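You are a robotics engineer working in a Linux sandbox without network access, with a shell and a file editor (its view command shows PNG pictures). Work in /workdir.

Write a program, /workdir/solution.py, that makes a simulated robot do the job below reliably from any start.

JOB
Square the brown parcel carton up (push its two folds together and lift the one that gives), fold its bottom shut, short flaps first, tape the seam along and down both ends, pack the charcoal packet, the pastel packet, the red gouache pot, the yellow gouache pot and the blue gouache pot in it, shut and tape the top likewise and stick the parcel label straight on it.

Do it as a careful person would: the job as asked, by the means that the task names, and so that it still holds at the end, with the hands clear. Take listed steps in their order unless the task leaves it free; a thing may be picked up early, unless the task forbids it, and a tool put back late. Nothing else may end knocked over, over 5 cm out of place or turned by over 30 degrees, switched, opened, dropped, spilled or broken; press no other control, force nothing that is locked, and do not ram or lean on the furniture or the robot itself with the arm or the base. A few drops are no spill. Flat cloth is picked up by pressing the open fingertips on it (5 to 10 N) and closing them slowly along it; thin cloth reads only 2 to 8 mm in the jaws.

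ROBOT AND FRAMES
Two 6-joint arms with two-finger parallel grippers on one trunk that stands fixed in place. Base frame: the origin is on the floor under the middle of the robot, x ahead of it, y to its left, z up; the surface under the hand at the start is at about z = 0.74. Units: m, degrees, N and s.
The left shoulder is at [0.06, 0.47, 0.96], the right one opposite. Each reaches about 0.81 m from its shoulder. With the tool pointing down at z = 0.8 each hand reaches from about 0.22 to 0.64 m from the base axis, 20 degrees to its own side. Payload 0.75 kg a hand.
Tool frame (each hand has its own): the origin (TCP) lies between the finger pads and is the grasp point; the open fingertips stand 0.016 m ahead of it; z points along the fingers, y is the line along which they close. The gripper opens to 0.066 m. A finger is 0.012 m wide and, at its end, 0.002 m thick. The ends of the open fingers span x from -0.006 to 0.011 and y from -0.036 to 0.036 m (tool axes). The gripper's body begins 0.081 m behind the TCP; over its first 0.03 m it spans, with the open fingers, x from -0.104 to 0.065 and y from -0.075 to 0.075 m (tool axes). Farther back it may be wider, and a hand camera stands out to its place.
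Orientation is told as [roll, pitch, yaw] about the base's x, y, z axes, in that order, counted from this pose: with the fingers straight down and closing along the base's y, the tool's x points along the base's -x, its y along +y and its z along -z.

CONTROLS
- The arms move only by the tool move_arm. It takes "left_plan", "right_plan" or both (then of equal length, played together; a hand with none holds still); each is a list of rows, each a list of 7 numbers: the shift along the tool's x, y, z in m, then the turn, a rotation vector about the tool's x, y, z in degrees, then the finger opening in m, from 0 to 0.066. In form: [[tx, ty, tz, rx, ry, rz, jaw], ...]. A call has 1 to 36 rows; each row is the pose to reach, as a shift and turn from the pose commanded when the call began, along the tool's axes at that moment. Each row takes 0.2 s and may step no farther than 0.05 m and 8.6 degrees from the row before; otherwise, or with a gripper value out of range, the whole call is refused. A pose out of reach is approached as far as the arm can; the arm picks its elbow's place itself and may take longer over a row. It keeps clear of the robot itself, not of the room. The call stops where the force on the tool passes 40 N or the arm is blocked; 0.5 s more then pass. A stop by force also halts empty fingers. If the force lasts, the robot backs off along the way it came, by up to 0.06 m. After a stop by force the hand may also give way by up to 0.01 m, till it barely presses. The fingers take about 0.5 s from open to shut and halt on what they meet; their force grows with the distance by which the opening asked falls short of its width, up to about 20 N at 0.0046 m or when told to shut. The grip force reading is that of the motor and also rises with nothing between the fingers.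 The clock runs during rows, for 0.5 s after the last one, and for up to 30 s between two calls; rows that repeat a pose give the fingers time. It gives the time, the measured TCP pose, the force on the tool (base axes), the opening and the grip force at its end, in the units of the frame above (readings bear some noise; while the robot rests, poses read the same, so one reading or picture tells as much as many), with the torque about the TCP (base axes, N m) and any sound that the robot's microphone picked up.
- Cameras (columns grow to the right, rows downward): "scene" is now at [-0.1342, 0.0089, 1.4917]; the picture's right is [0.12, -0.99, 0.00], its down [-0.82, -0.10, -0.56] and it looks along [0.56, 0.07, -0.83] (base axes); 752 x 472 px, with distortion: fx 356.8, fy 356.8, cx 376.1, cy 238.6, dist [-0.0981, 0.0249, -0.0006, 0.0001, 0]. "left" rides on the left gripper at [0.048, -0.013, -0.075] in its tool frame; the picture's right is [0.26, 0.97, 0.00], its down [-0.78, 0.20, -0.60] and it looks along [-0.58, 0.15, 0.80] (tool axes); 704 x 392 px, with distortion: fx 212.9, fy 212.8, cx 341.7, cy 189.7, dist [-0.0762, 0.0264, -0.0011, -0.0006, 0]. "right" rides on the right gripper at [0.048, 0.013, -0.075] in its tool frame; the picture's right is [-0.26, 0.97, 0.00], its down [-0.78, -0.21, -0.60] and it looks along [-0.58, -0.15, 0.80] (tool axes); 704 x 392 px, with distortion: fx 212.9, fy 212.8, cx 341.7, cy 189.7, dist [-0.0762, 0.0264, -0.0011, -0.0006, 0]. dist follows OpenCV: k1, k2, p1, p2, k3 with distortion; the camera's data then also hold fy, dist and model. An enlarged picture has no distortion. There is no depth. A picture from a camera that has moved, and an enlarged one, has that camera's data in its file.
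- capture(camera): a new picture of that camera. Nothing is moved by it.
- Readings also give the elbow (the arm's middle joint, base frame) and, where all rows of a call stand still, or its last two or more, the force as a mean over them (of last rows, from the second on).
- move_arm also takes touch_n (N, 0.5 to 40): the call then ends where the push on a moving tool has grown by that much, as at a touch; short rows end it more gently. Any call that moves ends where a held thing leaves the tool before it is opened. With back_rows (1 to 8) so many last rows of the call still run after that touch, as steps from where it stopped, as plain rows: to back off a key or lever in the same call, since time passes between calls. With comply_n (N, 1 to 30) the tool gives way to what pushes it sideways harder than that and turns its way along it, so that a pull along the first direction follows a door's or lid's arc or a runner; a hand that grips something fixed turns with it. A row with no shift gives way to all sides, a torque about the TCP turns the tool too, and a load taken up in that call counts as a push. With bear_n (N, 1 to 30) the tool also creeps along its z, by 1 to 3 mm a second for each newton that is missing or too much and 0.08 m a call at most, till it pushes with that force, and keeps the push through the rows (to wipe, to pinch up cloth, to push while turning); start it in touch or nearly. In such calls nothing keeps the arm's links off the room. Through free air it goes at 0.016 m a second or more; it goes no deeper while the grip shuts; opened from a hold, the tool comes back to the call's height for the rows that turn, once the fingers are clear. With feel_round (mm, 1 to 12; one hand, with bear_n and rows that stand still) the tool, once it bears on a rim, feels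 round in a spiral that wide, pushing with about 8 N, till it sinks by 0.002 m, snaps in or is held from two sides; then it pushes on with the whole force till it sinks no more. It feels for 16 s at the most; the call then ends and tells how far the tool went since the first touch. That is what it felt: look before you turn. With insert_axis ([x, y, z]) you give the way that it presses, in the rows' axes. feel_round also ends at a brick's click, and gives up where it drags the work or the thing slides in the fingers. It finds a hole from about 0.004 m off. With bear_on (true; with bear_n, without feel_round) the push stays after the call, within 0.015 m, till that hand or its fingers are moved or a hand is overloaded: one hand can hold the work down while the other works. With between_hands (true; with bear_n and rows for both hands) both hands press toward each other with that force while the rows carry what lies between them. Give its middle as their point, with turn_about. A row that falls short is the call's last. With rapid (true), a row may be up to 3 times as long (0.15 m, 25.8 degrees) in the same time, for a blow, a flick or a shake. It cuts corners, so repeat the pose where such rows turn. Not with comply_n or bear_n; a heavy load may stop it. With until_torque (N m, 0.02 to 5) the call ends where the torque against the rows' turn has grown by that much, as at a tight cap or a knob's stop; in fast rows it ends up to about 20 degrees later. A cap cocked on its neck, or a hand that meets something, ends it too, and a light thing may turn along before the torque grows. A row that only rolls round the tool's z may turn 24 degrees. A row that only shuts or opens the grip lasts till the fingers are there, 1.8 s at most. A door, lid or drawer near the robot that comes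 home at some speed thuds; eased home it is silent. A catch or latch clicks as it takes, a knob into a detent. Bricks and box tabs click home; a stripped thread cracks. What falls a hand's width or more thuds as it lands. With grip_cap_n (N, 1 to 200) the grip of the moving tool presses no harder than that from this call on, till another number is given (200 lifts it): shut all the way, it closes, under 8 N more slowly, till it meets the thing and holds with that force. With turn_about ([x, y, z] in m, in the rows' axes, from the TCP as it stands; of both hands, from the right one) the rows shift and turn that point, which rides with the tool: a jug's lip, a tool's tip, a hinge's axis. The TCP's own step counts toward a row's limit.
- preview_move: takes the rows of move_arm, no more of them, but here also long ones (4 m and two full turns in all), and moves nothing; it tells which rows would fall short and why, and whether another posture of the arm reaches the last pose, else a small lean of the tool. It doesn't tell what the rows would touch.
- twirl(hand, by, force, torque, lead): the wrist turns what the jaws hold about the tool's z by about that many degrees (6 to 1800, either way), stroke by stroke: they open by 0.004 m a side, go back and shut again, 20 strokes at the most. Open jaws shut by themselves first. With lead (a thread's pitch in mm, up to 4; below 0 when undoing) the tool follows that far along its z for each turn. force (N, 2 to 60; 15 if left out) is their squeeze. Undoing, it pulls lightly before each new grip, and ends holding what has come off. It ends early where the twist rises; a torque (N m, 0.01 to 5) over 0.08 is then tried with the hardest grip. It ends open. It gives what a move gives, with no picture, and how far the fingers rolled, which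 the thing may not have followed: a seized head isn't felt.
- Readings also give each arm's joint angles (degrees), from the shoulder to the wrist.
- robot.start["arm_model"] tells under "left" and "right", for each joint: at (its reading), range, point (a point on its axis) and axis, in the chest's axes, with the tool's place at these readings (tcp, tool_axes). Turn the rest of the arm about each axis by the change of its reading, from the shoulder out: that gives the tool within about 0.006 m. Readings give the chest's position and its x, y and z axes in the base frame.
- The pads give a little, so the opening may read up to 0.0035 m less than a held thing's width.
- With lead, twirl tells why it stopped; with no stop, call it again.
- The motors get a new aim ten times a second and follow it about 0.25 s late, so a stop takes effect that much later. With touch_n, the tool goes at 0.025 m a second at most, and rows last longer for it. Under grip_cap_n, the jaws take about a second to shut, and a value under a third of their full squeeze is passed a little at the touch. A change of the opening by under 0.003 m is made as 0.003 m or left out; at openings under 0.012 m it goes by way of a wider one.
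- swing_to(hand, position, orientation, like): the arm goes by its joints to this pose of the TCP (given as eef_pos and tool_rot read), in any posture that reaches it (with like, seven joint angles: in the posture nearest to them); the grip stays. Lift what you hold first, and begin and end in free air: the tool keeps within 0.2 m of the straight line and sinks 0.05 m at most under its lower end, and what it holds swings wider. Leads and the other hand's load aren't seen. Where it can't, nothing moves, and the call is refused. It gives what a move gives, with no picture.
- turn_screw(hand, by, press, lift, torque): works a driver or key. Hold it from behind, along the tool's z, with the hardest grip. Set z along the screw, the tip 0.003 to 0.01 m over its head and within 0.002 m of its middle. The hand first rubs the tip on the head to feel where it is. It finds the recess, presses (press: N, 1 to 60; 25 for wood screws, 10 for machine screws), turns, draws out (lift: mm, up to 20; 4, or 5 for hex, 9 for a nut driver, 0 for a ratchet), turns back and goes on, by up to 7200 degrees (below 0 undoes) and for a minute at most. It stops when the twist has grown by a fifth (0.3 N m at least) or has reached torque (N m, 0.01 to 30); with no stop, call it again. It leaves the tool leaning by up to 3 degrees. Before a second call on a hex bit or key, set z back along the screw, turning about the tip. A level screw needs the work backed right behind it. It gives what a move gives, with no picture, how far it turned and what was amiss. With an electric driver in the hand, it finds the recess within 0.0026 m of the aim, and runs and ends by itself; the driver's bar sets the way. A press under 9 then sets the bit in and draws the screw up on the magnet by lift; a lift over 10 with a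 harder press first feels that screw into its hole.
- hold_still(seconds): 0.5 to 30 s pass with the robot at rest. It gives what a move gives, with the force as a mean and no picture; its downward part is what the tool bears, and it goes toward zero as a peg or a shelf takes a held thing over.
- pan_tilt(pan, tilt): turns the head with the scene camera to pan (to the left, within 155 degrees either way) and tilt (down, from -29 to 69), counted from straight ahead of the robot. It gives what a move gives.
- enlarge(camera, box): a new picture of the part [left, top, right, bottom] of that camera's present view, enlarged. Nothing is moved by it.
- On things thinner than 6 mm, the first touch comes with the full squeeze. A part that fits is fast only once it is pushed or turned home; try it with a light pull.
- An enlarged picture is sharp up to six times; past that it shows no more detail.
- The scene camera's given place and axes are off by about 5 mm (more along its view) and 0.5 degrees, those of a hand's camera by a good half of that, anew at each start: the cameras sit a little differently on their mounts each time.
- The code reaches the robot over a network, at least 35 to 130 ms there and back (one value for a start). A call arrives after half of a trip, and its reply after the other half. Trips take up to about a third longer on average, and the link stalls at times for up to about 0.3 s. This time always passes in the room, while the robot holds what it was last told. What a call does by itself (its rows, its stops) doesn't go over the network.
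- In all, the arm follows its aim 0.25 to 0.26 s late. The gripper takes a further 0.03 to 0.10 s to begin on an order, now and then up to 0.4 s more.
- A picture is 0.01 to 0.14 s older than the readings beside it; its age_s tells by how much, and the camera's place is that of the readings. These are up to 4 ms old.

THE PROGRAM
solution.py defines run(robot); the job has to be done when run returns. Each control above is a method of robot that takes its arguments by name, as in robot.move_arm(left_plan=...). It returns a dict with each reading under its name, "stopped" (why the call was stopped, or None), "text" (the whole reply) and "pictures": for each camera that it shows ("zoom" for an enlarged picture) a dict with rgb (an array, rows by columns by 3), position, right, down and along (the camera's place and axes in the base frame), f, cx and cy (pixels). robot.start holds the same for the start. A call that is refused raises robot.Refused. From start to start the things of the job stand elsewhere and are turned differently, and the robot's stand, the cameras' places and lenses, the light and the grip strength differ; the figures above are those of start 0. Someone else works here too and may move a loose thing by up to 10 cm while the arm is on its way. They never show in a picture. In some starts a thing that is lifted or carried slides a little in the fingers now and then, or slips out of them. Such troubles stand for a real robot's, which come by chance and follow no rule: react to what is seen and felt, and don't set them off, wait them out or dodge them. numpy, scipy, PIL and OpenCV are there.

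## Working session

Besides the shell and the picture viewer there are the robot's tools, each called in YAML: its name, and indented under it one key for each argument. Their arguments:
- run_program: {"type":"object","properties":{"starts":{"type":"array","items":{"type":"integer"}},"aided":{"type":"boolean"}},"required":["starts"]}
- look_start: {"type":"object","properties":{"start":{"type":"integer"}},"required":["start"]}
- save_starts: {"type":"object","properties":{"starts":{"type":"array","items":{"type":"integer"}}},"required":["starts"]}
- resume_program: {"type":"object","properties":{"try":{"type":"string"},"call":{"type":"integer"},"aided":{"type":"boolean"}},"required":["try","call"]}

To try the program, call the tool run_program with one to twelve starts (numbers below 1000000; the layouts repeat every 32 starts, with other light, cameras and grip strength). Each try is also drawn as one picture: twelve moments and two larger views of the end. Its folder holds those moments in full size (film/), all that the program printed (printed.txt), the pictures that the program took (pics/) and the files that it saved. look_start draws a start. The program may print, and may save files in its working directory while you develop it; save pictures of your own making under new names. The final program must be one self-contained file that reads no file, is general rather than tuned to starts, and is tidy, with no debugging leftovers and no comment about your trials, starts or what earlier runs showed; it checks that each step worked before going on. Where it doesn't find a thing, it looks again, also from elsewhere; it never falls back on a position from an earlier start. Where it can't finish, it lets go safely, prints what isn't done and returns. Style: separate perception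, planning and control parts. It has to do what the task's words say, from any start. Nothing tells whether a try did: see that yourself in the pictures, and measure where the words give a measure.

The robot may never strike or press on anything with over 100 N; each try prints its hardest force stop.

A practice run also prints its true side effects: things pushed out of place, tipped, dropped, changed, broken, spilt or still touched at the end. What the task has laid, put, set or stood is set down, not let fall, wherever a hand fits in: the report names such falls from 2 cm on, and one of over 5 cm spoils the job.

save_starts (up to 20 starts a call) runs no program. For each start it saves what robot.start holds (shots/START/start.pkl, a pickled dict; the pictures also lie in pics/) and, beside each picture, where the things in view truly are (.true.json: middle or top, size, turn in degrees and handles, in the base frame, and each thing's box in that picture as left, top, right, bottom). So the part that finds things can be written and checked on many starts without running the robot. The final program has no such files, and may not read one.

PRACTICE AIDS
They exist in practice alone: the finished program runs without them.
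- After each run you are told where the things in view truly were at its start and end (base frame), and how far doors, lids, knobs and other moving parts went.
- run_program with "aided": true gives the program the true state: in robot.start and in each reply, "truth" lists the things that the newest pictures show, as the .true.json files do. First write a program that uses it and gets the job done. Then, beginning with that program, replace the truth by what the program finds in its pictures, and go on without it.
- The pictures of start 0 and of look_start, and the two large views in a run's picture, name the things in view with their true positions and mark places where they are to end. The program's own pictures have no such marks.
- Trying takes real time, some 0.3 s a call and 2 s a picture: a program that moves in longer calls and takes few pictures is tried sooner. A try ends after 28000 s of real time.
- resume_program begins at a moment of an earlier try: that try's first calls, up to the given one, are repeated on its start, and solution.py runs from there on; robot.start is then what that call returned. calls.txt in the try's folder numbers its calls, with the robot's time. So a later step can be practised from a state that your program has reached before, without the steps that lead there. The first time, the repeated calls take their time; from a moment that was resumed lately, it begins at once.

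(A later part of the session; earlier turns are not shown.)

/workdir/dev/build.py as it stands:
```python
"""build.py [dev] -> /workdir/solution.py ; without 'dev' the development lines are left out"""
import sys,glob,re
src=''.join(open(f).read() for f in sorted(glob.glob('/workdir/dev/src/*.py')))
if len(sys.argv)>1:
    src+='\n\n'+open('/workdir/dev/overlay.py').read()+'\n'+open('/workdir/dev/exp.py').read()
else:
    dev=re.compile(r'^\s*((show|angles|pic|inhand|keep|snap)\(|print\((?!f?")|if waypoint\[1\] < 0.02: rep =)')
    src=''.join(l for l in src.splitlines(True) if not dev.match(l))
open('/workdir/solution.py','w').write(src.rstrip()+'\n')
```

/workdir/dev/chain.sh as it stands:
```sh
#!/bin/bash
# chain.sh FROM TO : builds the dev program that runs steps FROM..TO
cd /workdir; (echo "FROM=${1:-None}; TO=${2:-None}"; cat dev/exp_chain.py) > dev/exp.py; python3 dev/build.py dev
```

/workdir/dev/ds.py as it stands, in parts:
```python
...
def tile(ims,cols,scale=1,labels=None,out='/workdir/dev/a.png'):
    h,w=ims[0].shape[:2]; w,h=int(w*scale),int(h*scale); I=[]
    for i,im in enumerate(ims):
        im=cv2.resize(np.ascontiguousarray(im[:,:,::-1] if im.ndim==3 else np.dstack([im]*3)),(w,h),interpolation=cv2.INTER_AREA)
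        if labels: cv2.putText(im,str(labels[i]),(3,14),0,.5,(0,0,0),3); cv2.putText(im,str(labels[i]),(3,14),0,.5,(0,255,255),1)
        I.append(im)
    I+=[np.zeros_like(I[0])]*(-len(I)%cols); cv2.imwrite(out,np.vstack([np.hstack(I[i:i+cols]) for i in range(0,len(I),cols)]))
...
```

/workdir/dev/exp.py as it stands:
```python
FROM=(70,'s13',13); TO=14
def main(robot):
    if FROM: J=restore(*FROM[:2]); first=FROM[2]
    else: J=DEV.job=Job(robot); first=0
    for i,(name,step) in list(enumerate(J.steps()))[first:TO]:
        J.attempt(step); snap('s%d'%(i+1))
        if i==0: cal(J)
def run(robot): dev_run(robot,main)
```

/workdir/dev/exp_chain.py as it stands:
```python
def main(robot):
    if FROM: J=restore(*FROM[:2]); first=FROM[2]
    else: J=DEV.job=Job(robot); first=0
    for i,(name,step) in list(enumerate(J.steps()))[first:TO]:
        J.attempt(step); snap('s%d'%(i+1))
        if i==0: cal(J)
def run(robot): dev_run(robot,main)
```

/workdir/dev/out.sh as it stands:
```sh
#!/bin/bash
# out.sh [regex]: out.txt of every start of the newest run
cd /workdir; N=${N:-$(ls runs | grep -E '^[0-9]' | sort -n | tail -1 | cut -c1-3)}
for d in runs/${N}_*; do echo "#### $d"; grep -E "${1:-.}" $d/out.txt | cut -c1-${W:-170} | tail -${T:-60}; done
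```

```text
truly, at the end (base frame, m): brown parcel carton middle [0.432, -0.004, 0.792], turned -104.0 degrees; charcoal packet middle [0.362, 0.069, 0.759], turned -13.0 degrees; brown parcel carton inside top [0.348, 0.017, 0.748], turned -104.0 degrees; pastel packet middle [0.337, -0.032, 0.758], turned -16.0 degrees; red gouache pot middle [0.403, 0.004, 0.769], turned -101.0 degrees; yellow gouache pot middle [0.301, 0.029, 0.769], turned -102.0 degrees; blue gouache pot middle [0.351, 0.015, 0.769], turned -102.0 degrees; parcel label middle [0.383, -0.002, 0.845], turned -14.0 degrees; parcel goods board middle [0.428, 0.407, 0.744], turned -86.0 degrees; brown parcel carton left top flap middle [0.367, 0.095, 0.839], turned to 90.0 degrees (shut 90.0, open 0.0); brown parcel carton left wall middle [0.378, 0.137, 0.792], turned to 91.3 degrees (shut 90.0, open 0.0); brown parcel carton right top flap middle [0.33, -0.058, 0.839], turned to 90.0 degrees (shut 90.0, open 0.0); red tape gun middle [0.377, -0.218, 0.769], turned 2.0 degrees; brown parcel carton right wall middle [0.318, -0.099, 0.792], turned to 91.3 degrees (shut 90.0, open 0.0); label feeder middle [0.506, -0.431, 0.777], turned -80.0 degrees; brown parcel carton front top flap middle [0.39, 0.006, 0.843], turned to 90.2 degrees (shut 90.0, open 0.0)
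truly, parts that move: brown parcel carton back bottom flap turns from 90 (shut) to 0 (open) degrees: 0 at the start, 0 to 90.4 on the way, 90 at the end; brown parcel carton back wall turns from 90 (shut) to 0 (open) degrees: 178 at the start, 45 to 178 on the way, 88.7 at the end; brown parcel carton front bottom flap turns from 90 (shut) to 0 (open) degrees: 0 at the start, 0 to 90.5 on the way, 90 at the end; brown parcel carton left wall turns from 90 (shut) to 0 (open) degrees: 2 at the start, 2 to 135 on the way, 91.3 at the end; brown parcel carton left bottom flap turns from 90 (shut) to 0 (open) degrees: 0 at the start, -8.4 to 156.3 on the way, 89.7 at the end; brown parcel carton left top flap turns from 90 (shut) to 0 (open) degrees: 0 at the start, -8.2 to 141.6 on the way, 90 at the end; brown parcel carton back top flap turns from 90 (shut) to 0 (open) degrees: 0 at the start, -54.5 to 90.3 on the way, 89.6 at the end; brown parcel carton front top flap turns from 90 (shut) to 0 (open) degrees: 0 at the start, -59.9 to 90.3 on the way, 90.2 at the end
The parcel is packed, taped and labelled.

start 22: the program ran to its end; ended at 1437 s after 659 calls; force stops 0; side effects: none; picture: runs/072_start22/film.png
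truly, at the start (base frame, m): brown parcel carton middle [0.39, 0.138, 0.742], turned -90.0 degrees; charcoal packet middle [0.3, 0.418, 0.76], turned 77.0 degrees; brown parcel carton inside top [0.345, 0.138, 0.828], turned -90.0 degrees; pastel packet middle [0.383, 0.398, 0.759], turned 77.0 degrees; red gouache pot middle [0.554, 0.404, 0.774], turned 77.0 degrees; yellow gouache pot middle [0.533, 0.317, 0.774], turned 77.0 degrees; blue gouache pot middle [0.471, 0.378, 0.774], turned 77.0 degrees; parcel label middle [0.434, -0.412, 0.815], turned -90.0 degrees; brown parcel carton back wall middle [0.39, -0.032, 0.752], turned to 178.0 degrees (shut 90.0, open 0.0); brown parcel carton back bottom flap middle [0.296, -0.032, 0.752], turned to 0.0 degrees (shut 90.0, open 0.0); brown parcel carton back top flap middle [0.484, -0.032, 0.752], turned to 0.0 degrees (shut 90.0, open 0.0); brown parcel carton front bottom flap middle [0.296, 0.138, 0.742], turned to 0.0 degrees (shut 90.0, open 0.0); parcel goods board middle [0.422, 0.389, 0.744], turned 77.0 degrees; brown parcel carton left wall middle [0.39, 0.173, 0.749], turned to 2.0 degrees (shut 90.0, open 0.0); brown parcel carton left bottom flap middle [0.3, 0.173, 0.749], turned to 0.0 degrees (shut 90.0, open 0.0); brown parcel carton front top flap middle [0.484, 0.138, 0.742], turned to 0.0 degrees (shut 90.0, open 0.0)
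truly, at the end (base frame, m): brown parcel carton middle [0.437, -0.004, 0.792], turned -104.0 degrees; charcoal packet middle [0.369, 0.07, 0.759], turned -12.0 degrees; brown parcel carton inside top [0.353, 0.017, 0.748], turned -104.0 degrees; pastel packet middle [0.342, -0.03, 0.758], turned -13.0 degrees; red gouache pot middle [0.406, 0.008, 0.769], turned 42.0 degrees; blue gouache pot middle [0.357, 0.019, 0.769], turned 54.0 degrees; parcel label middle [0.389, -0.003, 0.845], turned -14.0 degrees; parcel goods board middle [0.422, 0.389, 0.744], turned 77.0 degrees; brown parcel carton left top flap middle [0.371, 0.095, 0.839], turned to 90.0 degrees (shut 90.0, open 0.0); brown parcel carton left wall middle [0.382, 0.137, 0.792], turned to 91.1 degrees (shut 90.0, open 0.0); brown parcel carton right top flap middle [0.335, -0.058, 0.839], turned to 90.0 degrees (shut 90.0, open 0.0); red tape gun middle [0.404, -0.256, 0.769], turned 1.0 degrees; brown parcel carton right wall middle [0.324, -0.1, 0.792], turned to 91.1 degrees (shut 90.0, open 0.0); label feeder middle [0.46, -0.412, 0.777], turned -90.0 degrees; brown parcel carton front top flap middle [0.395, 0.006, 0.843], turned to 90.2 degrees (shut 90.0, open 0.0); brown parcel carton back top flap middle [0.311, 0.03, 0.843], turned to 90.0 degrees (shut 90.0, open 0.0)
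truly, parts that move: brown parcel carton back wall turns from 90 (shut) to 0 (open) degrees: 178 at the start, 45 to 178 on the way, 88.9 at the end; brown parcel carton back bottom flap turns from 90 (shut) to 0 (open) degrees: 0 at the start, 0 to 90.4 on the way, 90 at the end; brown parcel carton back top flap turns from 90 (shut) to 0 (open) degrees: 0 at the start, -55.2 to 90.3 on the way, 90 at the end; brown parcel carton front bottom flap turns from 90 (shut) to 0 (open) degrees: 0 at the start, 0 to 90.4 on the way, 90 at the end; brown parcel carton left wall turns from 90 (shut) to 0 (open) degrees: 2 at the start, 2 to 135 on the way, 91.1 at the end; brown parcel carton left bottom flap turns from 90 (shut) to 0 (open) degrees: 0 at the start, -8.5 to 155.8 on the way, 89.7 at the end; brown parcel carton front top flap turns from 90 (shut) to 0 (open) degrees: 0 at the start, -57.3 to 90.3 on the way, 90.2 at the end; brown parcel carton left top flap turns from 90 (shut) to 0 (open) degrees: 0 at the start, -8.3 to 141.6 on the way, 90 at the end
The parcel is packed, taped and labelled.

start 23: the program ran to its end; ended at 1516 s after 750 calls; force stops 18, the hardest at 40 N; side effects: none; picture: runs/072_start23/film.png
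truly, at the start (base frame, m): brown parcel carton middle [0.377, 0.163, 0.742], turned -100.0 degrees; charcoal packet middle [0.545, 0.395, 0.76], turned -92.0 degrees; brown parcel carton inside top [0.333, 0.171, 0.828], turned -100.0 degrees; pastel packet middle [0.46, 0.398, 0.759], turned -92.0 degrees; red gouache pot middle [0.294, 0.359, 0.774], turned -92.0 degrees; yellow gouache pot middle [0.297, 0.449, 0.774], turned -92.0 degrees; blue gouache pot middle [0.37, 0.401, 0.774], turned -92.0 degrees; parcel label middle [0.443, -0.398, 0.815], turned -93.0 degrees; brown parcel carton back bottom flap middle [0.255, 0.012, 0.752], turned to 0.0 degrees (shut 90.0, open 0.0); brown parcel carton back wall middle [0.348, -0.004, 0.752], turned to 178.0 degrees (shut 90.0, open 0.0); brown parcel carton back top flap middle [0.44, -0.02, 0.752], turned to 0.0 degrees (shut 90.0, open 0.0); brown parcel carton front bottom flap middle [0.284, 0.179, 0.742], turned to 0.0 degrees (shut 90.0, open 0.0); parcel goods board middle [0.42, 0.399, 0.744], turned -92.0 degrees; brown parcel carton left bottom flap middle [0.294, 0.213, 0.749], turned to 0.0 degrees (shut 90.0, open 0.0); brown parcel carton left wall middle [0.383, 0.198, 0.749], turned to 2.0 degrees (shut 90.0, open 0.0); brown parcel carton front top flap middle [0.469, 0.147, 0.742], turned to 0.0 degrees (shut 90.0, open 0.0)
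truly, at the end (base frame, m): brown parcel carton middle [0.437, 0.002, 0.792], turned -103.0 degrees; charcoal packet middle [0.367, 0.079, 0.759], turned 168.0 degrees; brown parcel carton inside top [0.352, 0.022, 0.748], turned -103.0 degrees; pastel packet middle [0.338, -0.03, 0.758], turned 167.0 degrees; red gouache pot middle [0.406, 0.013, 0.769], turned -107.0 degrees; yellow gouache pot middle [0.301, 0.035, 0.77], turned -107.0 degrees; blue gouache pot middle [0.351, 0.022, 0.769], turned -108.0 degrees; parcel label middle [0.393, 0.008, 0.845], turned -13.0 degrees; parcel goods board middle [0.42, 0.399, 0.744], turned -92.0 degrees; brown parcel carton left top flap middle [0.37, 0.101, 0.839], turned to 89.9 degrees (shut 90.0, open 0.0); brown parcel carton left wall middle [0.381, 0.142, 0.792], turned to 91.2 degrees (shut 90.0, open 0.0); brown parcel carton right top flap middle [0.335, -0.053, 0.839], turned to 89.9 degrees (shut 90.0, open 0.0); red tape gun middle [0.397, -0.224, 0.769], turned 2.0 degrees; brown parcel carton right wall middle [0.324, -0.095, 0.792], turned to 91.2 degrees (shut 90.0, open 0.0); label feeder middle [0.469, -0.399, 0.777], turned -93.0 degrees; brown parcel carton front top flap middle [0.395, 0.012, 0.843], turned to 90.2 degrees (shut 90.0, open 0.0)
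truly, parts that move: brown parcel carton back bottom flap turns from 90 (shut) to 0 (open) degrees: 0 at the start, 0 to 90.4 on the way, 90 at the end; brown parcel carton back wall turns from 90 (shut) to 0 (open) degrees: 178 at the start, 45 to 178 on the way, 88.8 at the end; brown parcel carton back top flap turns from 90 (shut) to 0 (open) degrees: 0 at the start, -56.5 to 90.3 on the way, 89.9 at the end; brown parcel carton front bottom flap turns from 90 (shut) to 0 (open) degrees: 0 at the start, 0 to 90.4 on the way, 90 at the end; brown parcel carton left bottom flap turns from 90 (shut) to 0 (open) degrees: 0 at the start, -8.9 to 153.6 on the way, 89.7 at the end; brown parcel carton left wall turns from 90 (shut) to 0 (open) degrees: 2 at the start, 2 to 135 on the way, 91.2 at the end; brown parcel carton front top flap turns from 90 (shut) to 0 (open) degrees: 0 at the start, -57.8 to 90.3 on the way, 90.2 at the end; brown parcel carton left top flap turns from 90 (shut) to 0 (open) degrees: 0 at the start, -8.3 to 141.5 on the way, 89.9 at the end
The parcel is packed, taped and labelled.

start 24: the program ran to its end; ended at 1384 s after 655 calls; force stops 0; side effects: none; picture: runs/072_start24/film.png
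truly, at the start (base frame, m): brown parcel carton middle [0.377, 0.068, 0.742], turned -70.0 degrees; charcoal packet middle [0.528, 0.38, 0.76], turned -77.0 degrees; brown parcel carton inside top [0.335, 0.052, 0.828], turned -70.0 degrees; pastel packet middle [0.445, 0.361, 0.759], turned -77.0 degrees; red gouache pot middle [0.294, 0.28, 0.774], turned -77.0 degrees; yellow gouache pot middle [0.274, 0.367, 0.774], turned -77.0 degrees; blue gouache pot middle [0.357, 0.341, 0.774], turned -77.0 degrees; parcel label middle [0.422, -0.523, 0.815], turned -100.0 degrees; brown parcel carton front bottom flap middle [0.289, 0.036, 0.742], turned to 0.0 degrees (shut 90.0, open 0.0); parcel goods board middle [0.406, 0.352, 0.744], turned -77.0 degrees; brown parcel carton left bottom flap middle [0.28, 0.07, 0.749], turned to 0.0 degrees (shut 90.0, open 0.0); brown parcel carton back bottom flap middle [0.346, -0.124, 0.752], turned to 0.0 degrees (shut 90.0, open 0.0); brown parcel carton left wall middle [0.365, 0.101, 0.749], turned to 2.0 degrees (shut 90.0, open 0.0); brown parcel carton back wall middle [0.434, -0.092, 0.752], turned to 178.0 degrees (shut 90.0, open 0.0); brown parcel carton left top flap middle [0.45, 0.131, 0.749], turned to 0.0 degrees (shut 90.0, open 0.0); brown parcel carton front top flap middle [0.465, 0.099, 0.742], turned to 0.0 degrees (shut 90.0, open 0.0)
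truly, at the end (base frame, m): brown parcel carton middle [0.433, -0.001, 0.792], turned -104.0 degrees; charcoal packet middle [0.366, 0.075, 0.759], turned -12.0 degrees; brown parcel carton inside top [0.349, 0.02, 0.748], turned -104.0 degrees; pastel packet middle [0.336, -0.025, 0.758], turned -15.0 degrees; red gouache pot middle [0.402, 0.011, 0.769], turned -60.0 degrees; yellow gouache pot middle [0.299, 0.034, 0.77], turned -91.0 degrees; blue gouache pot middle [0.353, 0.021, 0.769], turned -91.0 degrees; parcel label middle [0.389, 0.006, 0.845], turned -14.0 degrees; parcel goods board middle [0.406, 0.352, 0.744], turned -77.0 degrees; brown parcel carton left top flap middle [0.367, 0.099, 0.839], turned to 90.0 degrees (shut 90.0, open 0.0); brown parcel carton right top flap middle [0.331, -0.055, 0.837], turned to 93.3 degrees (shut 90.0, open 0.0); brown parcel carton left wall middle [0.378, 0.14, 0.792], turned to 91.1 degrees (shut 90.0, open 0.0); red tape gun middle [0.385, -0.338, 0.769], turned -7.0 degrees; brown parcel carton right wall middle [0.32, -0.096, 0.792], turned to 91.1 degrees (shut 90.0, open 0.0); brown parcel carton front top flap middle [0.391, 0.01, 0.843], turned to 90.3 degrees (shut 90.0, open 0.0); brown parcel carton back top flap middle [0.307, 0.034, 0.843], turned to 90.1 degrees (shut 90.0, open 0.0)
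truly, parts that move: brown parcel carton front bottom flap turns from 90 (shut) to 0 (open) degrees: 0 at the start, 0 to 90.4 on the way, 90 at the end; brown parcel carton left bottom flap turns from 90 (shut) to 0 (open) degrees: 0 at the start, -8.9 to 156.7 on the way, 89.7 at the end; brown parcel carton back bottom flap turns from 90 (shut) to 0 (open) degrees: 0 at the start, 0 to 90.4 on the way, 90 at the end; brown parcel carton left wall turns from 90 (shut) to 0 (open) degrees: 2 at the start, 2 to 135 on the way, 91.1 at the end; brown parcel carton back wall turns from 90 (shut) to 0 (open) degrees: 178 at the start, 45 to 178 on the way, 88.9 at the end; brown parcel carton left top flap turns from 90 (shut) to 0 (open) degrees: 0 at the start, -8.1 to 141.5 on the way, 90 at the end; brown parcel carton front top flap turns from 90 (shut) to 0 (open) degrees: 0 at the start, -58.2 to 90.4 on the way, 90.3 at the end; brown parcel carton back top flap turns from 90 (shut) to 0 (open) degrees: 0 at the start, -55.8 to 90.3 on the way, 90.1 at the end
The parcel is packed, taped and labelled.

start 25: the program ran to its end; ended at 1398 s after 656 calls; force stops 0; side effects: none; picture: runs/072_start25/film.png
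truly, at the start (base frame, m): brown parcel carton middle [0.362, 0.155, 0.742], turned -89.0 degrees; charcoal packet middle [0.502, 0.42, 0.76], turned -90.0 degrees; brown parcel carton inside top [0.317, 0.155, 0.828], turned -89.0 degrees; pastel packet middle [0.417, 0.42, 0.759], turned -90.0 degrees; red gouache pot middle [0.251, 0.375, 0.774], turned -90.0 degrees; yellow gouache pot middle [0.252, 0.465, 0.774], turned -90.0 degrees; blue gouache pot middle [0.327, 0.42, 0.774], turned -90.0 degrees; parcel label middle [0.431, -0.416, 0.815], turned -86.0 degrees; brown parcel carton back wall middle [0.364, -0.015, 0.752], turned to 178.0 degrees (shut 90.0, open 0.0); brown parcel carton back bottom flap middle [0.27, -0.016, 0.752], turned to 0.0 degrees (shut 90.0, open 0.0); brown parcel carton back top flap middle [0.458, -0.014, 0.752], turned to 0.0 degrees (shut 90.0, open 0.0); parcel goods board middle [0.377, 0.42, 0.744], turned -90.0 degrees; brown parcel carton front bottom flap middle [0.268, 0.154, 0.742], turned to 0.0 degrees (shut 90.0, open 0.0); brown parcel carton left wall middle [0.362, 0.19, 0.749], turned to 2.0 degrees (shut 90.0, open 0.0); brown parcel carton front top flap middle [0.456, 0.156, 0.742], turned to 0.0 degrees (shut 90.0, open 0.0); brown parcel carton left bottom flap middle [0.272, 0.189, 0.749], turned to 0.0 degrees (shut 90.0, open 0.0)
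truly, at the end (base frame, m): brown parcel carton middle [0.435, 0.002, 0.792], turned -103.0 degrees; charcoal packet middle [0.369, 0.075, 0.759], turned 168.0 degrees; brown parcel carton inside top [0.351, 0.022, 0.748], turned -103.0 degrees; pastel packet middle [0.342, -0.026, 0.758], turned 167.0 degrees; red gouache pot middle [0.407, 0.013, 0.769], turned 4.0 degrees; yellow gouache pot middle [0.304, 0.034, 0.769], turned -105.0 degrees; blue gouache pot middle [0.357, 0.022, 0.769], turned -105.0 degrees; parcel label middle [0.393, 0.006, 0.845], turned -13.0 degrees; parcel goods board middle [0.376, 0.42, 0.744], turned -90.0 degrees; brown parcel carton left top flap middle [0.368, 0.1, 0.839], turned to 90.0 degrees (shut 90.0, open 0.0); red tape gun middle [0.352, -0.235, 0.769], turned -11.0 degrees; brown parcel carton right top flap middle [0.334, -0.053, 0.839], turned to 90.0 degrees (shut 90.0, open 0.0); brown parcel carton left wall middle [0.379, 0.142, 0.792], turned to 91.1 degrees (shut 90.0, open 0.0); brown parcel carton right wall middle [0.323, -0.095, 0.792], turned to 91.1 degrees (shut 90.0, open 0.0); label feeder middle [0.457, -0.414, 0.777], turned -87.0 degrees; brown parcel carton front top flap middle [0.393, 0.012, 0.843], turned to 90.2 degrees (shut 90.0, open 0.0)
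truly, parts that move: brown parcel carton back wall turns from 90 (shut) to 0 (open) degrees: 178 at the start, 45 to 178 on the way, 88.9 at the end; brown parcel carton back bottom flap turns from 90 (shut) to 0 (open) degrees: 0 at the start, 0 to 90.4 on the way, 90 at the end; brown parcel carton back top flap turns from 90 (shut) to 0 (open) degrees: 0 at the start, -55.8 to 90.3 on the way, 90.1 at the end; brown parcel carton front bottom flap turns from 90 (shut) to 0 (open) degrees: 0 at the start, 0 to 90.4 on the way, 90 at the end; brown parcel carton left wall turns from 90 (shut) to 0 (open) degrees: 2 at the start, 2 to 135 on the way, 91.1 at the end; brown parcel carton front top flap turns from 90 (shut) to 0 (open) degrees: 0 at the start, -58 to 90.3 on the way, 90.2 at the end; brown parcel carton left bottom flap turns from 90 (shut) to 0 (open) degrees: 0 at the start, -9 to 156.1 on the way, 89.7 at the end; brown parcel carton left top flap turns from 90 (shut) to 0 (open) degrees: 0 at the start, -8.6 to 141.6 on the way, 90 at the end
The parcel is packed, taped and labelled.
```

```bash
cd /workdir; cmp solution.py dev/final_072.py && echo same
ls runs/072_start17 runs/072_start17/film; ls runs/072_start17/pics | wc -l; head -5 runs/072_start17/calls.txt | cut -c1-250; grep -n -i "stop" runs/072_start17/calls.txt | cut -c1-220 | head
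```

```text
same
runs/072_start17:
calls.txt
film
film.png
pics
printed.txt
solution.py

runs/072_start17/film:
00_0s.png
01_24s.png
02_68s.png
03_95s.png
04_125s.png
05_156s.png
06_240s.png
07_300s.png
08_379s.png
09_475s.png
10_623s.png
11_753s.png
266
1 1.4 s move_arm
2 2.3 s swing_to
3 3.1 s move_arm
4 4.0 s swing_to
5 8.4 s move_arm
```

View /workdir/runs/072_start17/film.png

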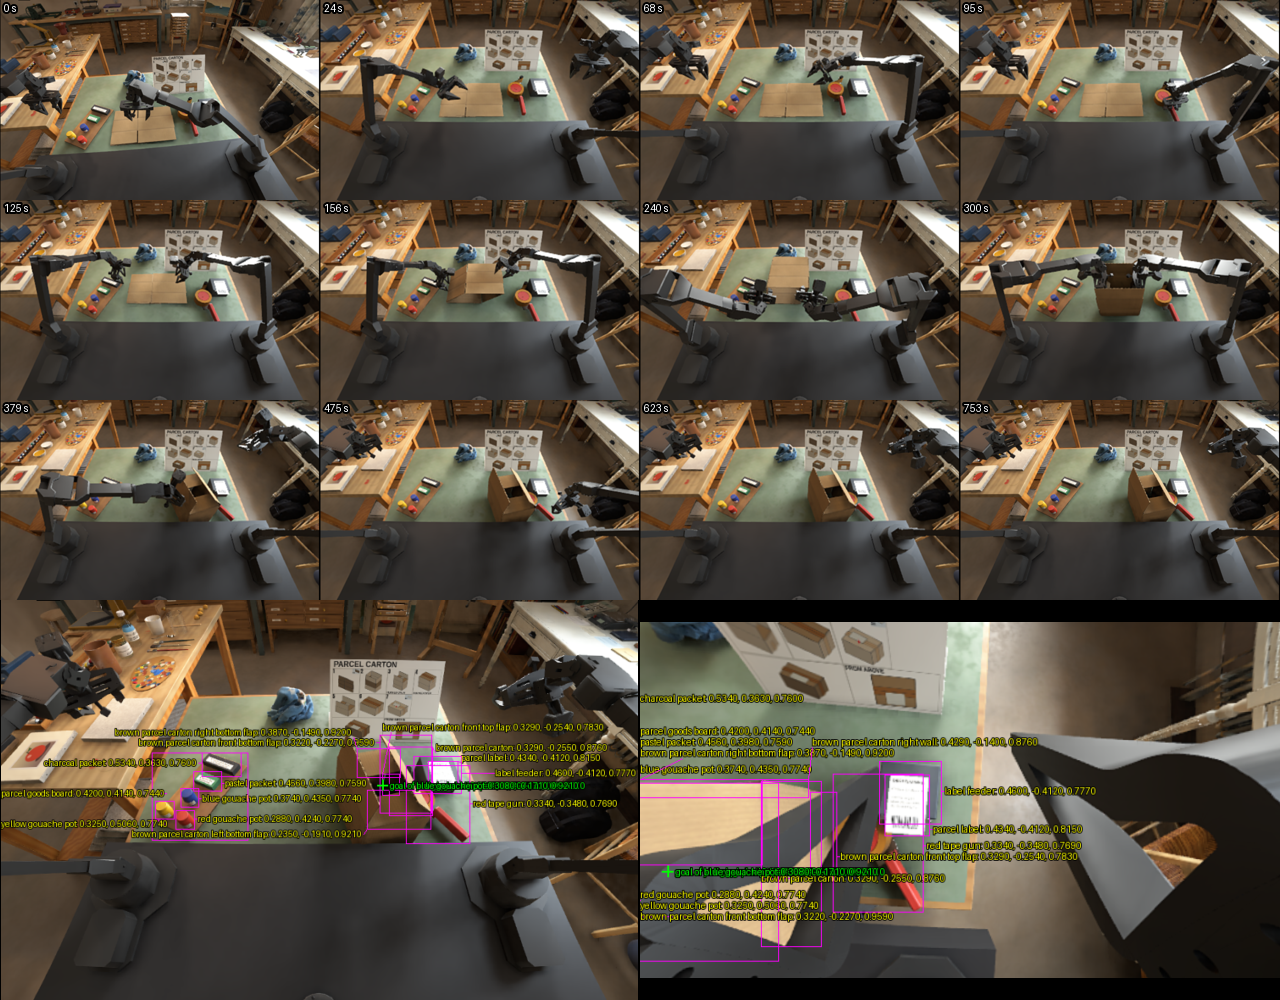

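```bash
cd /workdir; awk '$2>310 && $2<400' runs/072_start17/calls.txt | tr '\n' ';' | sed 's/ s move_arm/m/g; s/ s enlarge/ E/g'; echo; ls runs/072_start17/pics | grep png | tr '\n' ' ' | cut -c1-1500; dev/chain.sh
```

```text
130 310.7 E;131 313.8m;132 321.4m;133 328.9m;134 329.0 E;135 332.5m;136 333.9m;137 336.8m;138 339.5m;139 340.5m;140 342.9m;141 346.3m;142 348.9m;143 349.1 E;144 354.0m;145 358.2m;146 360.9m;147 361.0 E;148 367.5m;149 370.8m;150 370.9 E;151 375.1m;152 376.6m;153 379.5m;154 381.1m;155 387.6m;156 388.4m;157 389.9m;158 390.8m;159 392.4m;160 393.3m;161 394.7m;162 396.5m;163 398.6m;
000_left.png 000_right.png 000_scene.png 008_scene.png 009_zoom.png 012_zoom.png 014_zoom.png 017_zoom.png 019_zoom.png 022_zoom.png 024_zoom.png 026_zoom.png 029_zoom.png 033_zoom.png 035_zoom.png 038_zoom.png 040_zoom.png 043_zoom.png 045_zoom.png 047_zoom.png 050_zoom.png 052_zoom.png 053_zoom.png 057_zoom.png 067_zoom.png 069_zoom.png 070_zoom.png 071_zoom.png 075_zoom.png 080_zoom.png 085_zoom.png 121_zoom.png 122_zoom.png 130_zoom.png 141_zoom.png 142_zoom.png 146_zoom.png 158_zoom.png 159_zoom.png 164_zoom.png 174_zoom.png 179_zoom.png 182_zoom.png 202_zoom.png 203_zoom.png 208_zoom.png 210_zoom.png 212_zoom.png 214_zoom.png 216_zoom.png 218_zoom.png 221_zoom.png 223_zoom.png 225_zoom.png 227_zoom.png 228_zoom.png 229_zoom.png 230_zoom.png 234_zoom.png 236_zoom.png 238_zoom.png 240_zoom.png 242_zoom.png 244_zoom.png 246_zoom.png 249_zoom.png 251_zoom.png 253_zoom.png 254_zoom.png 255_zoom.png 256_zoom.png 259_zoom.png 261_zoom.png 264_zoom.png 266_zoom.png 268_zoom.png 270_zoom.png 272_zoom.png 274_zoom.png 276_zoom.png 278_zoom.png 279_zoom.png 281_zoom.png 282_zoom.png 285_zoom.png 287_zoom.png 289_zoom.png 291_zoom.png 293_zoom.png 296_zoom.png 298_zoom.png 300_zoom.png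 302_zoom.png 304_zoom.png 305_zoom.png 306_zoom.png 307_zoom.png 310_zoom.png 313_zoom.png 315_zoom.png 317_zoom.png 319_zoom.png 321_zoom.png 323_zoom.png 325_zoom.png 327_zoom.png 329_zoom.png 330_zoom.png 332_zoom.png 333_zoom.png 336_zoom.png 338_zoom.png 340_zoom.png 342_zoom.png 344_zoom.png 34
```

run_program:
  starts: [17,18,23]
  aided: true

```text
start 17: the program ran to its end; ended at 846 s after 398 calls; force stops 0; side effects: none; picture: runs/073_start17/film.png
truly, at the start (base frame, m): brown parcel carton middle [0.39, 0.138, 0.742], turned -90.0 degrees; charcoal packet middle [0.534, 0.363, 0.76], turned -114.0 degrees; brown parcel carton inside top [0.345, 0.138, 0.828], turned -90.0 degrees; pastel packet middle [0.456, 0.398, 0.759], turned -114.0 degrees; red gouache pot middle [0.288, 0.424, 0.774], turned -114.0 degrees; yellow gouache pot middle [0.325, 0.506, 0.774], turned -114.0 degrees; blue gouache pot middle [0.374, 0.435, 0.774], turned -114.0 degrees; parcel label middle [0.434, -0.412, 0.815], turned -90.0 degrees; brown parcel carton back bottom flap middle [0.296, -0.032, 0.752], turned to 0.0 degrees (shut 90.0, open 0.0); brown parcel carton front bottom flap middle [0.296, 0.138, 0.742], turned to 0.0 degrees (shut 90.0, open 0.0); brown parcel carton left bottom flap middle [0.3, 0.173, 0.749], turned to 0.0 degrees (shut 90.0, open 0.0); brown parcel carton back wall middle [0.39, -0.032, 0.752], turned to 178.0 degrees (shut 90.0, open 0.0); brown parcel carton left wall middle [0.39, 0.173, 0.749], turned to 2.0 degrees (shut 90.0, open 0.0); brown parcel carton back top flap middle [0.484, -0.032, 0.752], turned to 0.0 degrees (shut 90.0, open 0.0); brown parcel carton front top flap middle [0.484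, 0.138, 0.742], turned to 0.0 degrees (shut 90.0, open 0.0); brown parcel carton left top flap middle [0.48, 0.173, 0.749], turned to 0.0 degrees (shut 90.0, open 0.0)
truly, at the end (base frame, m): brown parcel carton middle [0.445, 0.037, 0.792], turned -99.0 degrees; charcoal packet middle [0.372, 0.099, 0.759], turned 170.0 degrees; brown parcel carton inside top [0.359, 0.05, 0.748], turned -99.0 degrees; pastel packet middle [0.352, 0.003, 0.758], turned 171.0 degrees; red gouache pot middle [0.288, 0.424, 0.774], turned -114.0 degrees; yellow gouache pot middle [0.325, 0.506, 0.774], turned -114.0 degrees; blue gouache pot middle [0.374, 0.435, 0.774], turned -114.0 degrees; parcel label middle [0.434, -0.412, 0.815], turned -90.0 degrees; label feeder middle [0.46, -0.412, 0.777], turned -90.0 degrees; parcel goods board middle [0.42, 0.414, 0.744], turned -114.0 degrees; red tape gun middle [0.347, -0.299, 0.769], turned 11.0 degrees; brown parcel carton left top flap middle [0.379, 0.174, 0.882], turned to -1.0 degrees (shut 90.0, open 0.0); brown parcel carton left wall middle [0.378, 0.173, 0.792], turned to 91.8 degrees (shut 90.0, open 0.0); brown parcel carton right top flap middle [0.341, -0.069, 0.882], turned to -1.0 degrees (shut 90.0, open 0.0)
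truly, parts that move: brown parcel carton back bottom flap turns from 90 (shut) to 0 (open) degrees: 0 at the start, 0 to 90.4 on the way, 90.3 at the end; brown parcel carton front bottom flap turns from 90 (shut) to 0 (open) degrees: 0 at the start, 0 to 90.4 on the way, 90.1 at the end; brown parcel carton left bottom flap turns from 90 (shut) to 0 (open) degrees: 0 at the start, -8.7 to 154.6 on the way, 90 at the end; brown parcel carton back wall turns from 90 (shut) to 0 (open) degrees: 178 at the start, 45 to 178 on the way, 88.2 at the end; brown parcel carton left wall turns from 90 (shut) to 0 (open) degrees: 2 at the start, 2 to 135 on the way, 91.8 at the end; brown parcel carton back top flap turns from 90 (shut) to 0 (open) degrees: 0 at the start, -53.1 to 2.1 on the way, -24.5 at the end; brown parcel carton front top flap turns from 90 (shut) to 0 (open) degrees: 0 at the start, -59.4 to 3.9 on the way, -28 at the end; brown parcel carton left top flap turns from 90 (shut) to 0 (open) degrees: 0 at the start, -8.2 to 0.6 on the way, -1 at the end

start 18: the program ran to its end; ended at 849 s after 457 calls; force stops 0; side effects: none; picture: runs/073_start18/film.png
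truly, at the start (base frame, m): brown parcel carton middle [0.325, 0.094, 0.742], turned -79.0 degrees; charcoal packet middle [0.241, 0.369, 0.76], turned 81.0 degrees; brown parcel carton inside top [0.281, 0.086, 0.828], turned -79.0 degrees; pastel packet middle [0.325, 0.356, 0.759], turned 81.0 degrees; red gouache pot middle [0.495, 0.375, 0.774], turned 81.0 degrees; yellow gouache pot middle [0.481, 0.286, 0.774], turned 81.0 degrees; blue gouache pot middle [0.414, 0.342, 0.774], turned 81.0 degrees; parcel label middle [0.439, -0.48, 0.815], turned -73.0 degrees; brown parcel carton back wall middle [0.356, -0.073, 0.752], turned to 178.0 degrees (shut 90.0, open 0.0); brown parcel carton back top flap middle [0.449, -0.056, 0.752], turned to 0.0 degrees (shut 90.0, open 0.0); brown parcel carton back bottom flap middle [0.264, -0.091, 0.752], turned to 0.0 degrees (shut 90.0, open 0.0); brown parcel carton left wall middle [0.318, 0.128, 0.749], turned to 2.0 degrees (shut 90.0, open 0.0); brown parcel carton front top flap middle [0.417, 0.111, 0.742], turned to 0.0 degrees (shut 90.0, open 0.0); brown parcel carton front bottom flap middle [0.233, 0.076, 0.742], turned to 0.0 degrees (shut 90.0, open 0.0); brown parcel carton left top flap middle [0.407, 0.145, 0.749], turned to 0.0 degrees (shut 90.0, open 0.0); brown parcel carton left bottom flap middle [0.23, 0.112, 0.749], turned to 0.0 degrees (shut 90.0, open 0.0)
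truly, at the end (base frame, m): brown parcel carton middle [0.445, 0.033, 0.792], turned -98.0 degrees; charcoal packet middle [0.241, 0.369, 0.76], turned 81.0 degrees; brown parcel carton inside top [0.359, 0.045, 0.748], turned -98.0 degrees; pastel packet middle [0.325, 0.356, 0.759], turned 81.0 degrees; red gouache pot middle [0.495, 0.375, 0.774], turned 81.0 degrees; yellow gouache pot middle [0.482, 0.288, 0.774], turned 88.0 degrees; blue gouache pot middle [0.414, 0.342, 0.774], turned 81.0 degrees; parcel label middle [0.439, -0.48, 0.815], turned -73.0 degrees; label feeder middle [0.464, -0.473, 0.777], turned -73.0 degrees; red tape gun middle [0.348, -0.304, 0.769], turned 0.0 degrees; parcel goods board middle [0.365, 0.35, 0.744], turned 81.0 degrees; brown parcel carton left top flap middle [0.377, 0.169, 0.882], turned to -1.1 degrees (shut 90.0, open 0.0); small canvas middle [0.63, 0.72, 0.869], turned -3.0 degrees; brown parcel carton right top flap middle [0.342, -0.073, 0.882], turned to -0.9 degrees (shut 90.0, open 0.0); brown parcel carton left wall middle [0.377, 0.168, 0.792], turned to 91.8 degrees (shut 90.0, open 0.0); carton leaflet middle [0.712, -0.312, 0.873], turned -103.0 degrees
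truly, parts that move: brown parcel carton back wall turns from 90 (shut) to 0 (open) degrees: 178 at the start, 45 to 178 on the way, 88.2 at the end; brown parcel carton back top flap turns from 90 (shut) to 0 (open) degrees: 0 at the start, -56 to 1.8 on the way, -25.8 at the end; brown parcel carton back bottom flap turns from 90 (shut) to 0 (open) degrees: 0 at the start, 0 to 90.4 on the way, 90.3 at the end; brown parcel carton left wall turns from 90 (shut) to 0 (open) degrees: 2 at the start, 2 to 135 on the way, 91.8 at the end; brown parcel carton front top flap turns from 90 (shut) to 0 (open) degrees: 0 at the start, -58.9 to 1.3 on the way, -27.4 at the end; brown parcel carton front bottom flap turns from 90 (shut) to 0 (open) degrees: 0 at the start, 0 to 90.4 on the way, 90.2 at the end; brown parcel carton left top flap turns from 90 (shut) to 0 (open) degrees: 0 at the start, -8.6 to 0 on the way, -1.1 at the end; brown parcel carton left bottom flap turns from 90 (shut) to 0 (open) degrees: 0 at the start, -9.4 to 157.8 on the way, 92.8 at the end

start 23: the program ran to its end; ended at 1402 s after 691 calls; force stops 19, the hardest at 40 N; side effects: none; picture: runs/073_start23/film.png
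truly, at the start (base frame, m): brown parcel carton middle [0.377, 0.163, 0.742], turned -100.0 degrees; charcoal packet middle [0.545, 0.395, 0.76], turned -92.0 degrees; brown parcel carton inside top [0.333, 0.171, 0.828], turned -100.0 degrees; pastel packet middle [0.46, 0.398, 0.759], turned -92.0 degrees; red gouache pot middle [0.294, 0.359, 0.774], turned -92.0 degrees; yellow gouache pot middle [0.297, 0.449, 0.774], turned -92.0 degrees; blue gouache pot middle [0.37, 0.401, 0.774], turned -92.0 degrees; parcel label middle [0.443, -0.398, 0.815], turned -93.0 degrees; brown parcel carton back bottom flap middle [0.255, 0.012, 0.752], turned to 0.0 degrees (shut 90.0, open 0.0); brown parcel carton back wall middle [0.348, -0.004, 0.752], turned to 178.0 degrees (shut 90.0, open 0.0); brown parcel carton back top flap middle [0.44, -0.02, 0.752], turned to 0.0 degrees (shut 90.0, open 0.0); brown parcel carton front bottom flap middle [0.284, 0.179, 0.742], turned to 0.0 degrees (shut 90.0, open 0.0); parcel goods board middle [0.42, 0.399, 0.744], turned -92.0 degrees; brown parcel carton left bottom flap middle [0.294, 0.213, 0.749], turned to 0.0 degrees (shut 90.0, open 0.0); brown parcel carton left wall middle [0.383, 0.198, 0.749], turned to 2.0 degrees (shut 90.0, open 0.0); brown parcel carton front top flap middle [0.469, 0.147, 0.742], turned to 0.0 degrees (shut 90.0, open 0.0)
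truly, at the end (base frame, m): brown parcel carton middle [0.421, 0.042, 0.792], turned -29.0 degrees; charcoal packet middle [0.331, -0.006, 0.759], turned -118.0 degrees; brown parcel carton inside top [0.379, -0.034, 0.748], turned -29.0 degrees; pastel packet middle [0.422, -0.06, 0.758], turned -120.0 degrees; red gouache pot middle [0.404, 0.015, 0.769], turned -33.0 degrees; yellow gouache pot middle [0.353, -0.079, 0.77], turned -33.0 degrees; blue gouache pot middle [0.379, -0.036, 0.769], turned -34.0 degrees; parcel label middle [0.443, -0.398, 0.815], turned -93.0 degrees; label feeder middle [0.469, -0.399, 0.777], turned -93.0 degrees; red tape gun middle [0.373, -0.278, 0.769], turned 12.0 degrees; parcel goods board middle [0.42, 0.399, 0.744], turned -92.0 degrees
truly, parts that move: brown parcel carton back bottom flap turns from 90 (shut) to 0 (open) degrees: 0 at the start, 0 to 90.3 on the way, 90 at the end; brown parcel carton back wall turns from 90 (shut) to 0 (open) degrees: 178 at the start, 45 to 178 on the way, 88.9 at the end; brown parcel carton back top flap turns from 90 (shut) to 0 (open) degrees: 0 at the start, -54.9 to 90.3 on the way, 89.8 at the end; brown parcel carton front bottom flap turns from 90 (shut) to 0 (open) degrees: 0 at the start, 0 to 90.4 on the way, 90 at the end; brown parcel carton left bottom flap turns from 90 (shut) to 0 (open) degrees: 0 at the start, -8.7 to 152.3 on the way, 89.7 at the end; brown parcel carton left wall turns from 90 (shut) to 0 (open) degrees: 2 at the start, 2 to 135 on the way, 91.1 at the end; brown parcel carton front top flap turns from 90 (shut) to 0 (open) degrees: 0 at the start, -57.9 to 90.3 on the way, 90.2 at the end; brown parcel carton left top flap turns from 90 (shut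) to 0 (open) degrees: 0 at the start, -8.2 to 141.5 on the way, 89.9 at the end
```

```bash
cd /workdir; N=073 W=150 T=26 dev/out.sh '!!|== s(4|5|8|9|10|13|14) |Error|STOP|stop'
```

```text
#### runs/073_start17
== s4 @115 t=268.5
== s5 @254 t=553.6
== s8 @308 t=718.6
== s9 @328 t=757.2
== s10 @350 t=796.8
  !! TROUBLE 356 the left hand has no posture for [0.28 0.43 0.99]
  !! TROUBLE 362 the left hand has no posture for [0.28 0.43 0.97]
  !! TROUBLE 368 the left hand has no posture for [0.28 0.43 0.97]
  !! TROUBLE 374 the left hand has no posture for [0.28 0.43 0.97]
  !! TROUBLE 380 the left hand has no posture for [0.28 0.43 0.97]
  !! TROUBLE 386 the left hand has no posture for [0.28 0.43 0.97]
  !! TROUBLE 392 the left hand has no posture for [0.28 0.43 0.97]
  !! TROUBLE 398 the left hand has no posture for [0.28 0.43 0.97]
#### runs/073_start18
== s4 @114 t=259.1
== s5 @252 t=532.6
== s8 @306 t=693.7
  !! TROUBLE 320 something is in the way of the hands
  !! TROUBLE 339 something is in the way of the hands
  !! TROUBLE 358 something is in the way of the hands
  !! TROUBLE 377 something is in the way of the hands
  !! TROUBLE 396 something is in the way of the hands
  !! TROUBLE 415 something is in the way of the hands
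  !! TROUBLE 434 something is in the way of the hands
  !! TROUBLE 453 something is in the way of the hands
#### runs/073_start23
  [637] STOP stopped in row 4 (right hand): the force on the tool passed its limit 
  [639] STOP stopped in row 4 (right hand): the force on the tool passed its limit 
  [641] STOP stopped in row 5 (right hand): the arm was blocked; the commanded pose
  !! TROUBLE 642 something is in the way of the hands
  [643] STOP stopped in row 4 (right hand): the force on the tool passed its limit 
  [645] STOP stopped in row 5 (right hand): the arm was blocked; the commanded pose
  [647] STOP stopped in row 4 (right hand): the force on the tool passed its limit 
  !! TROUBLE 648 something is in the way of the hands
  [649] STOP stopped in row 3 (right hand): the force on the tool passed its limit 
  [651] STOP stopped in row 5 (right hand): the arm was blocked; the commanded pose
  [653] STOP stopped in row 4 (right hand): the force on the tool passed its limit 
  !! TROUBLE 654 something is in the way of the hands
  [655] STOP stopped in row 4 (right hand): the force on the tool passed its limit 
  [657] STOP stopped in row 4 (right hand): the force on the tool passed its limit 
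  [659] STOP stopped in row 4 (right hand): the force on the tool passed its limit 
  !! TROUBLE 660 something is in the way of the hands
  [661] STOP stopped in row 5 (right hand): the force on the tool passed its limit 
  [663] STOP stopped in row 4 (right hand): the force on the tool passed its limit 
  [665] STOP stopped in row 5 (right hand): the force on the tool passed its limit 
  !! TROUBLE 666 something is in the way of the hands
  [667] STOP stopped in row 5 (right hand): the force on the tool passed its limit 
  [669] STOP stopped in row 6 (right hand): the arm was blocked; the commanded pose
  [671] STOP stopped in row 4 (right hand): the force on the tool passed its limit 
  !! TROUBLE 672 something is in the way of the hands
  [673] STOP stopped in row 4 (right hand): the force on the tool passed its limit 
  [675] STOP stopped in row 5 (right hand): the force on the tool passed its limit 
```

```bash
cd /workdir/dev; python3 -c "
import cv2,numpy as np,glob,json
from ds import tile
d='/workdir/runs/072_start17/pics/'
fs=['130','141','142','146','158','159','164','174']
tile([cv2.imread(d+f+'_zoom.png')[:,:,::-1] for f in fs],4,.5,fs)
print(open('/workdir/runs/072_start17/calls.txt').read().count('enlarge'))
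print([l.split()[0]+'@'+l.split()[1] for l in open('/workdir/runs/072_start17/calls.txt') if 'enlarge' in l][28:42])
"
```

```text
129
['99@214.6', '105@240.3', '114@267.8', '115@270.9', '119@280.2', '129@310.0', '130@310.7', '134@329.0', '143@349.1', '147@361.0', '150@370.9', '168@407.3', '169@412.7', '173@426.4']
```

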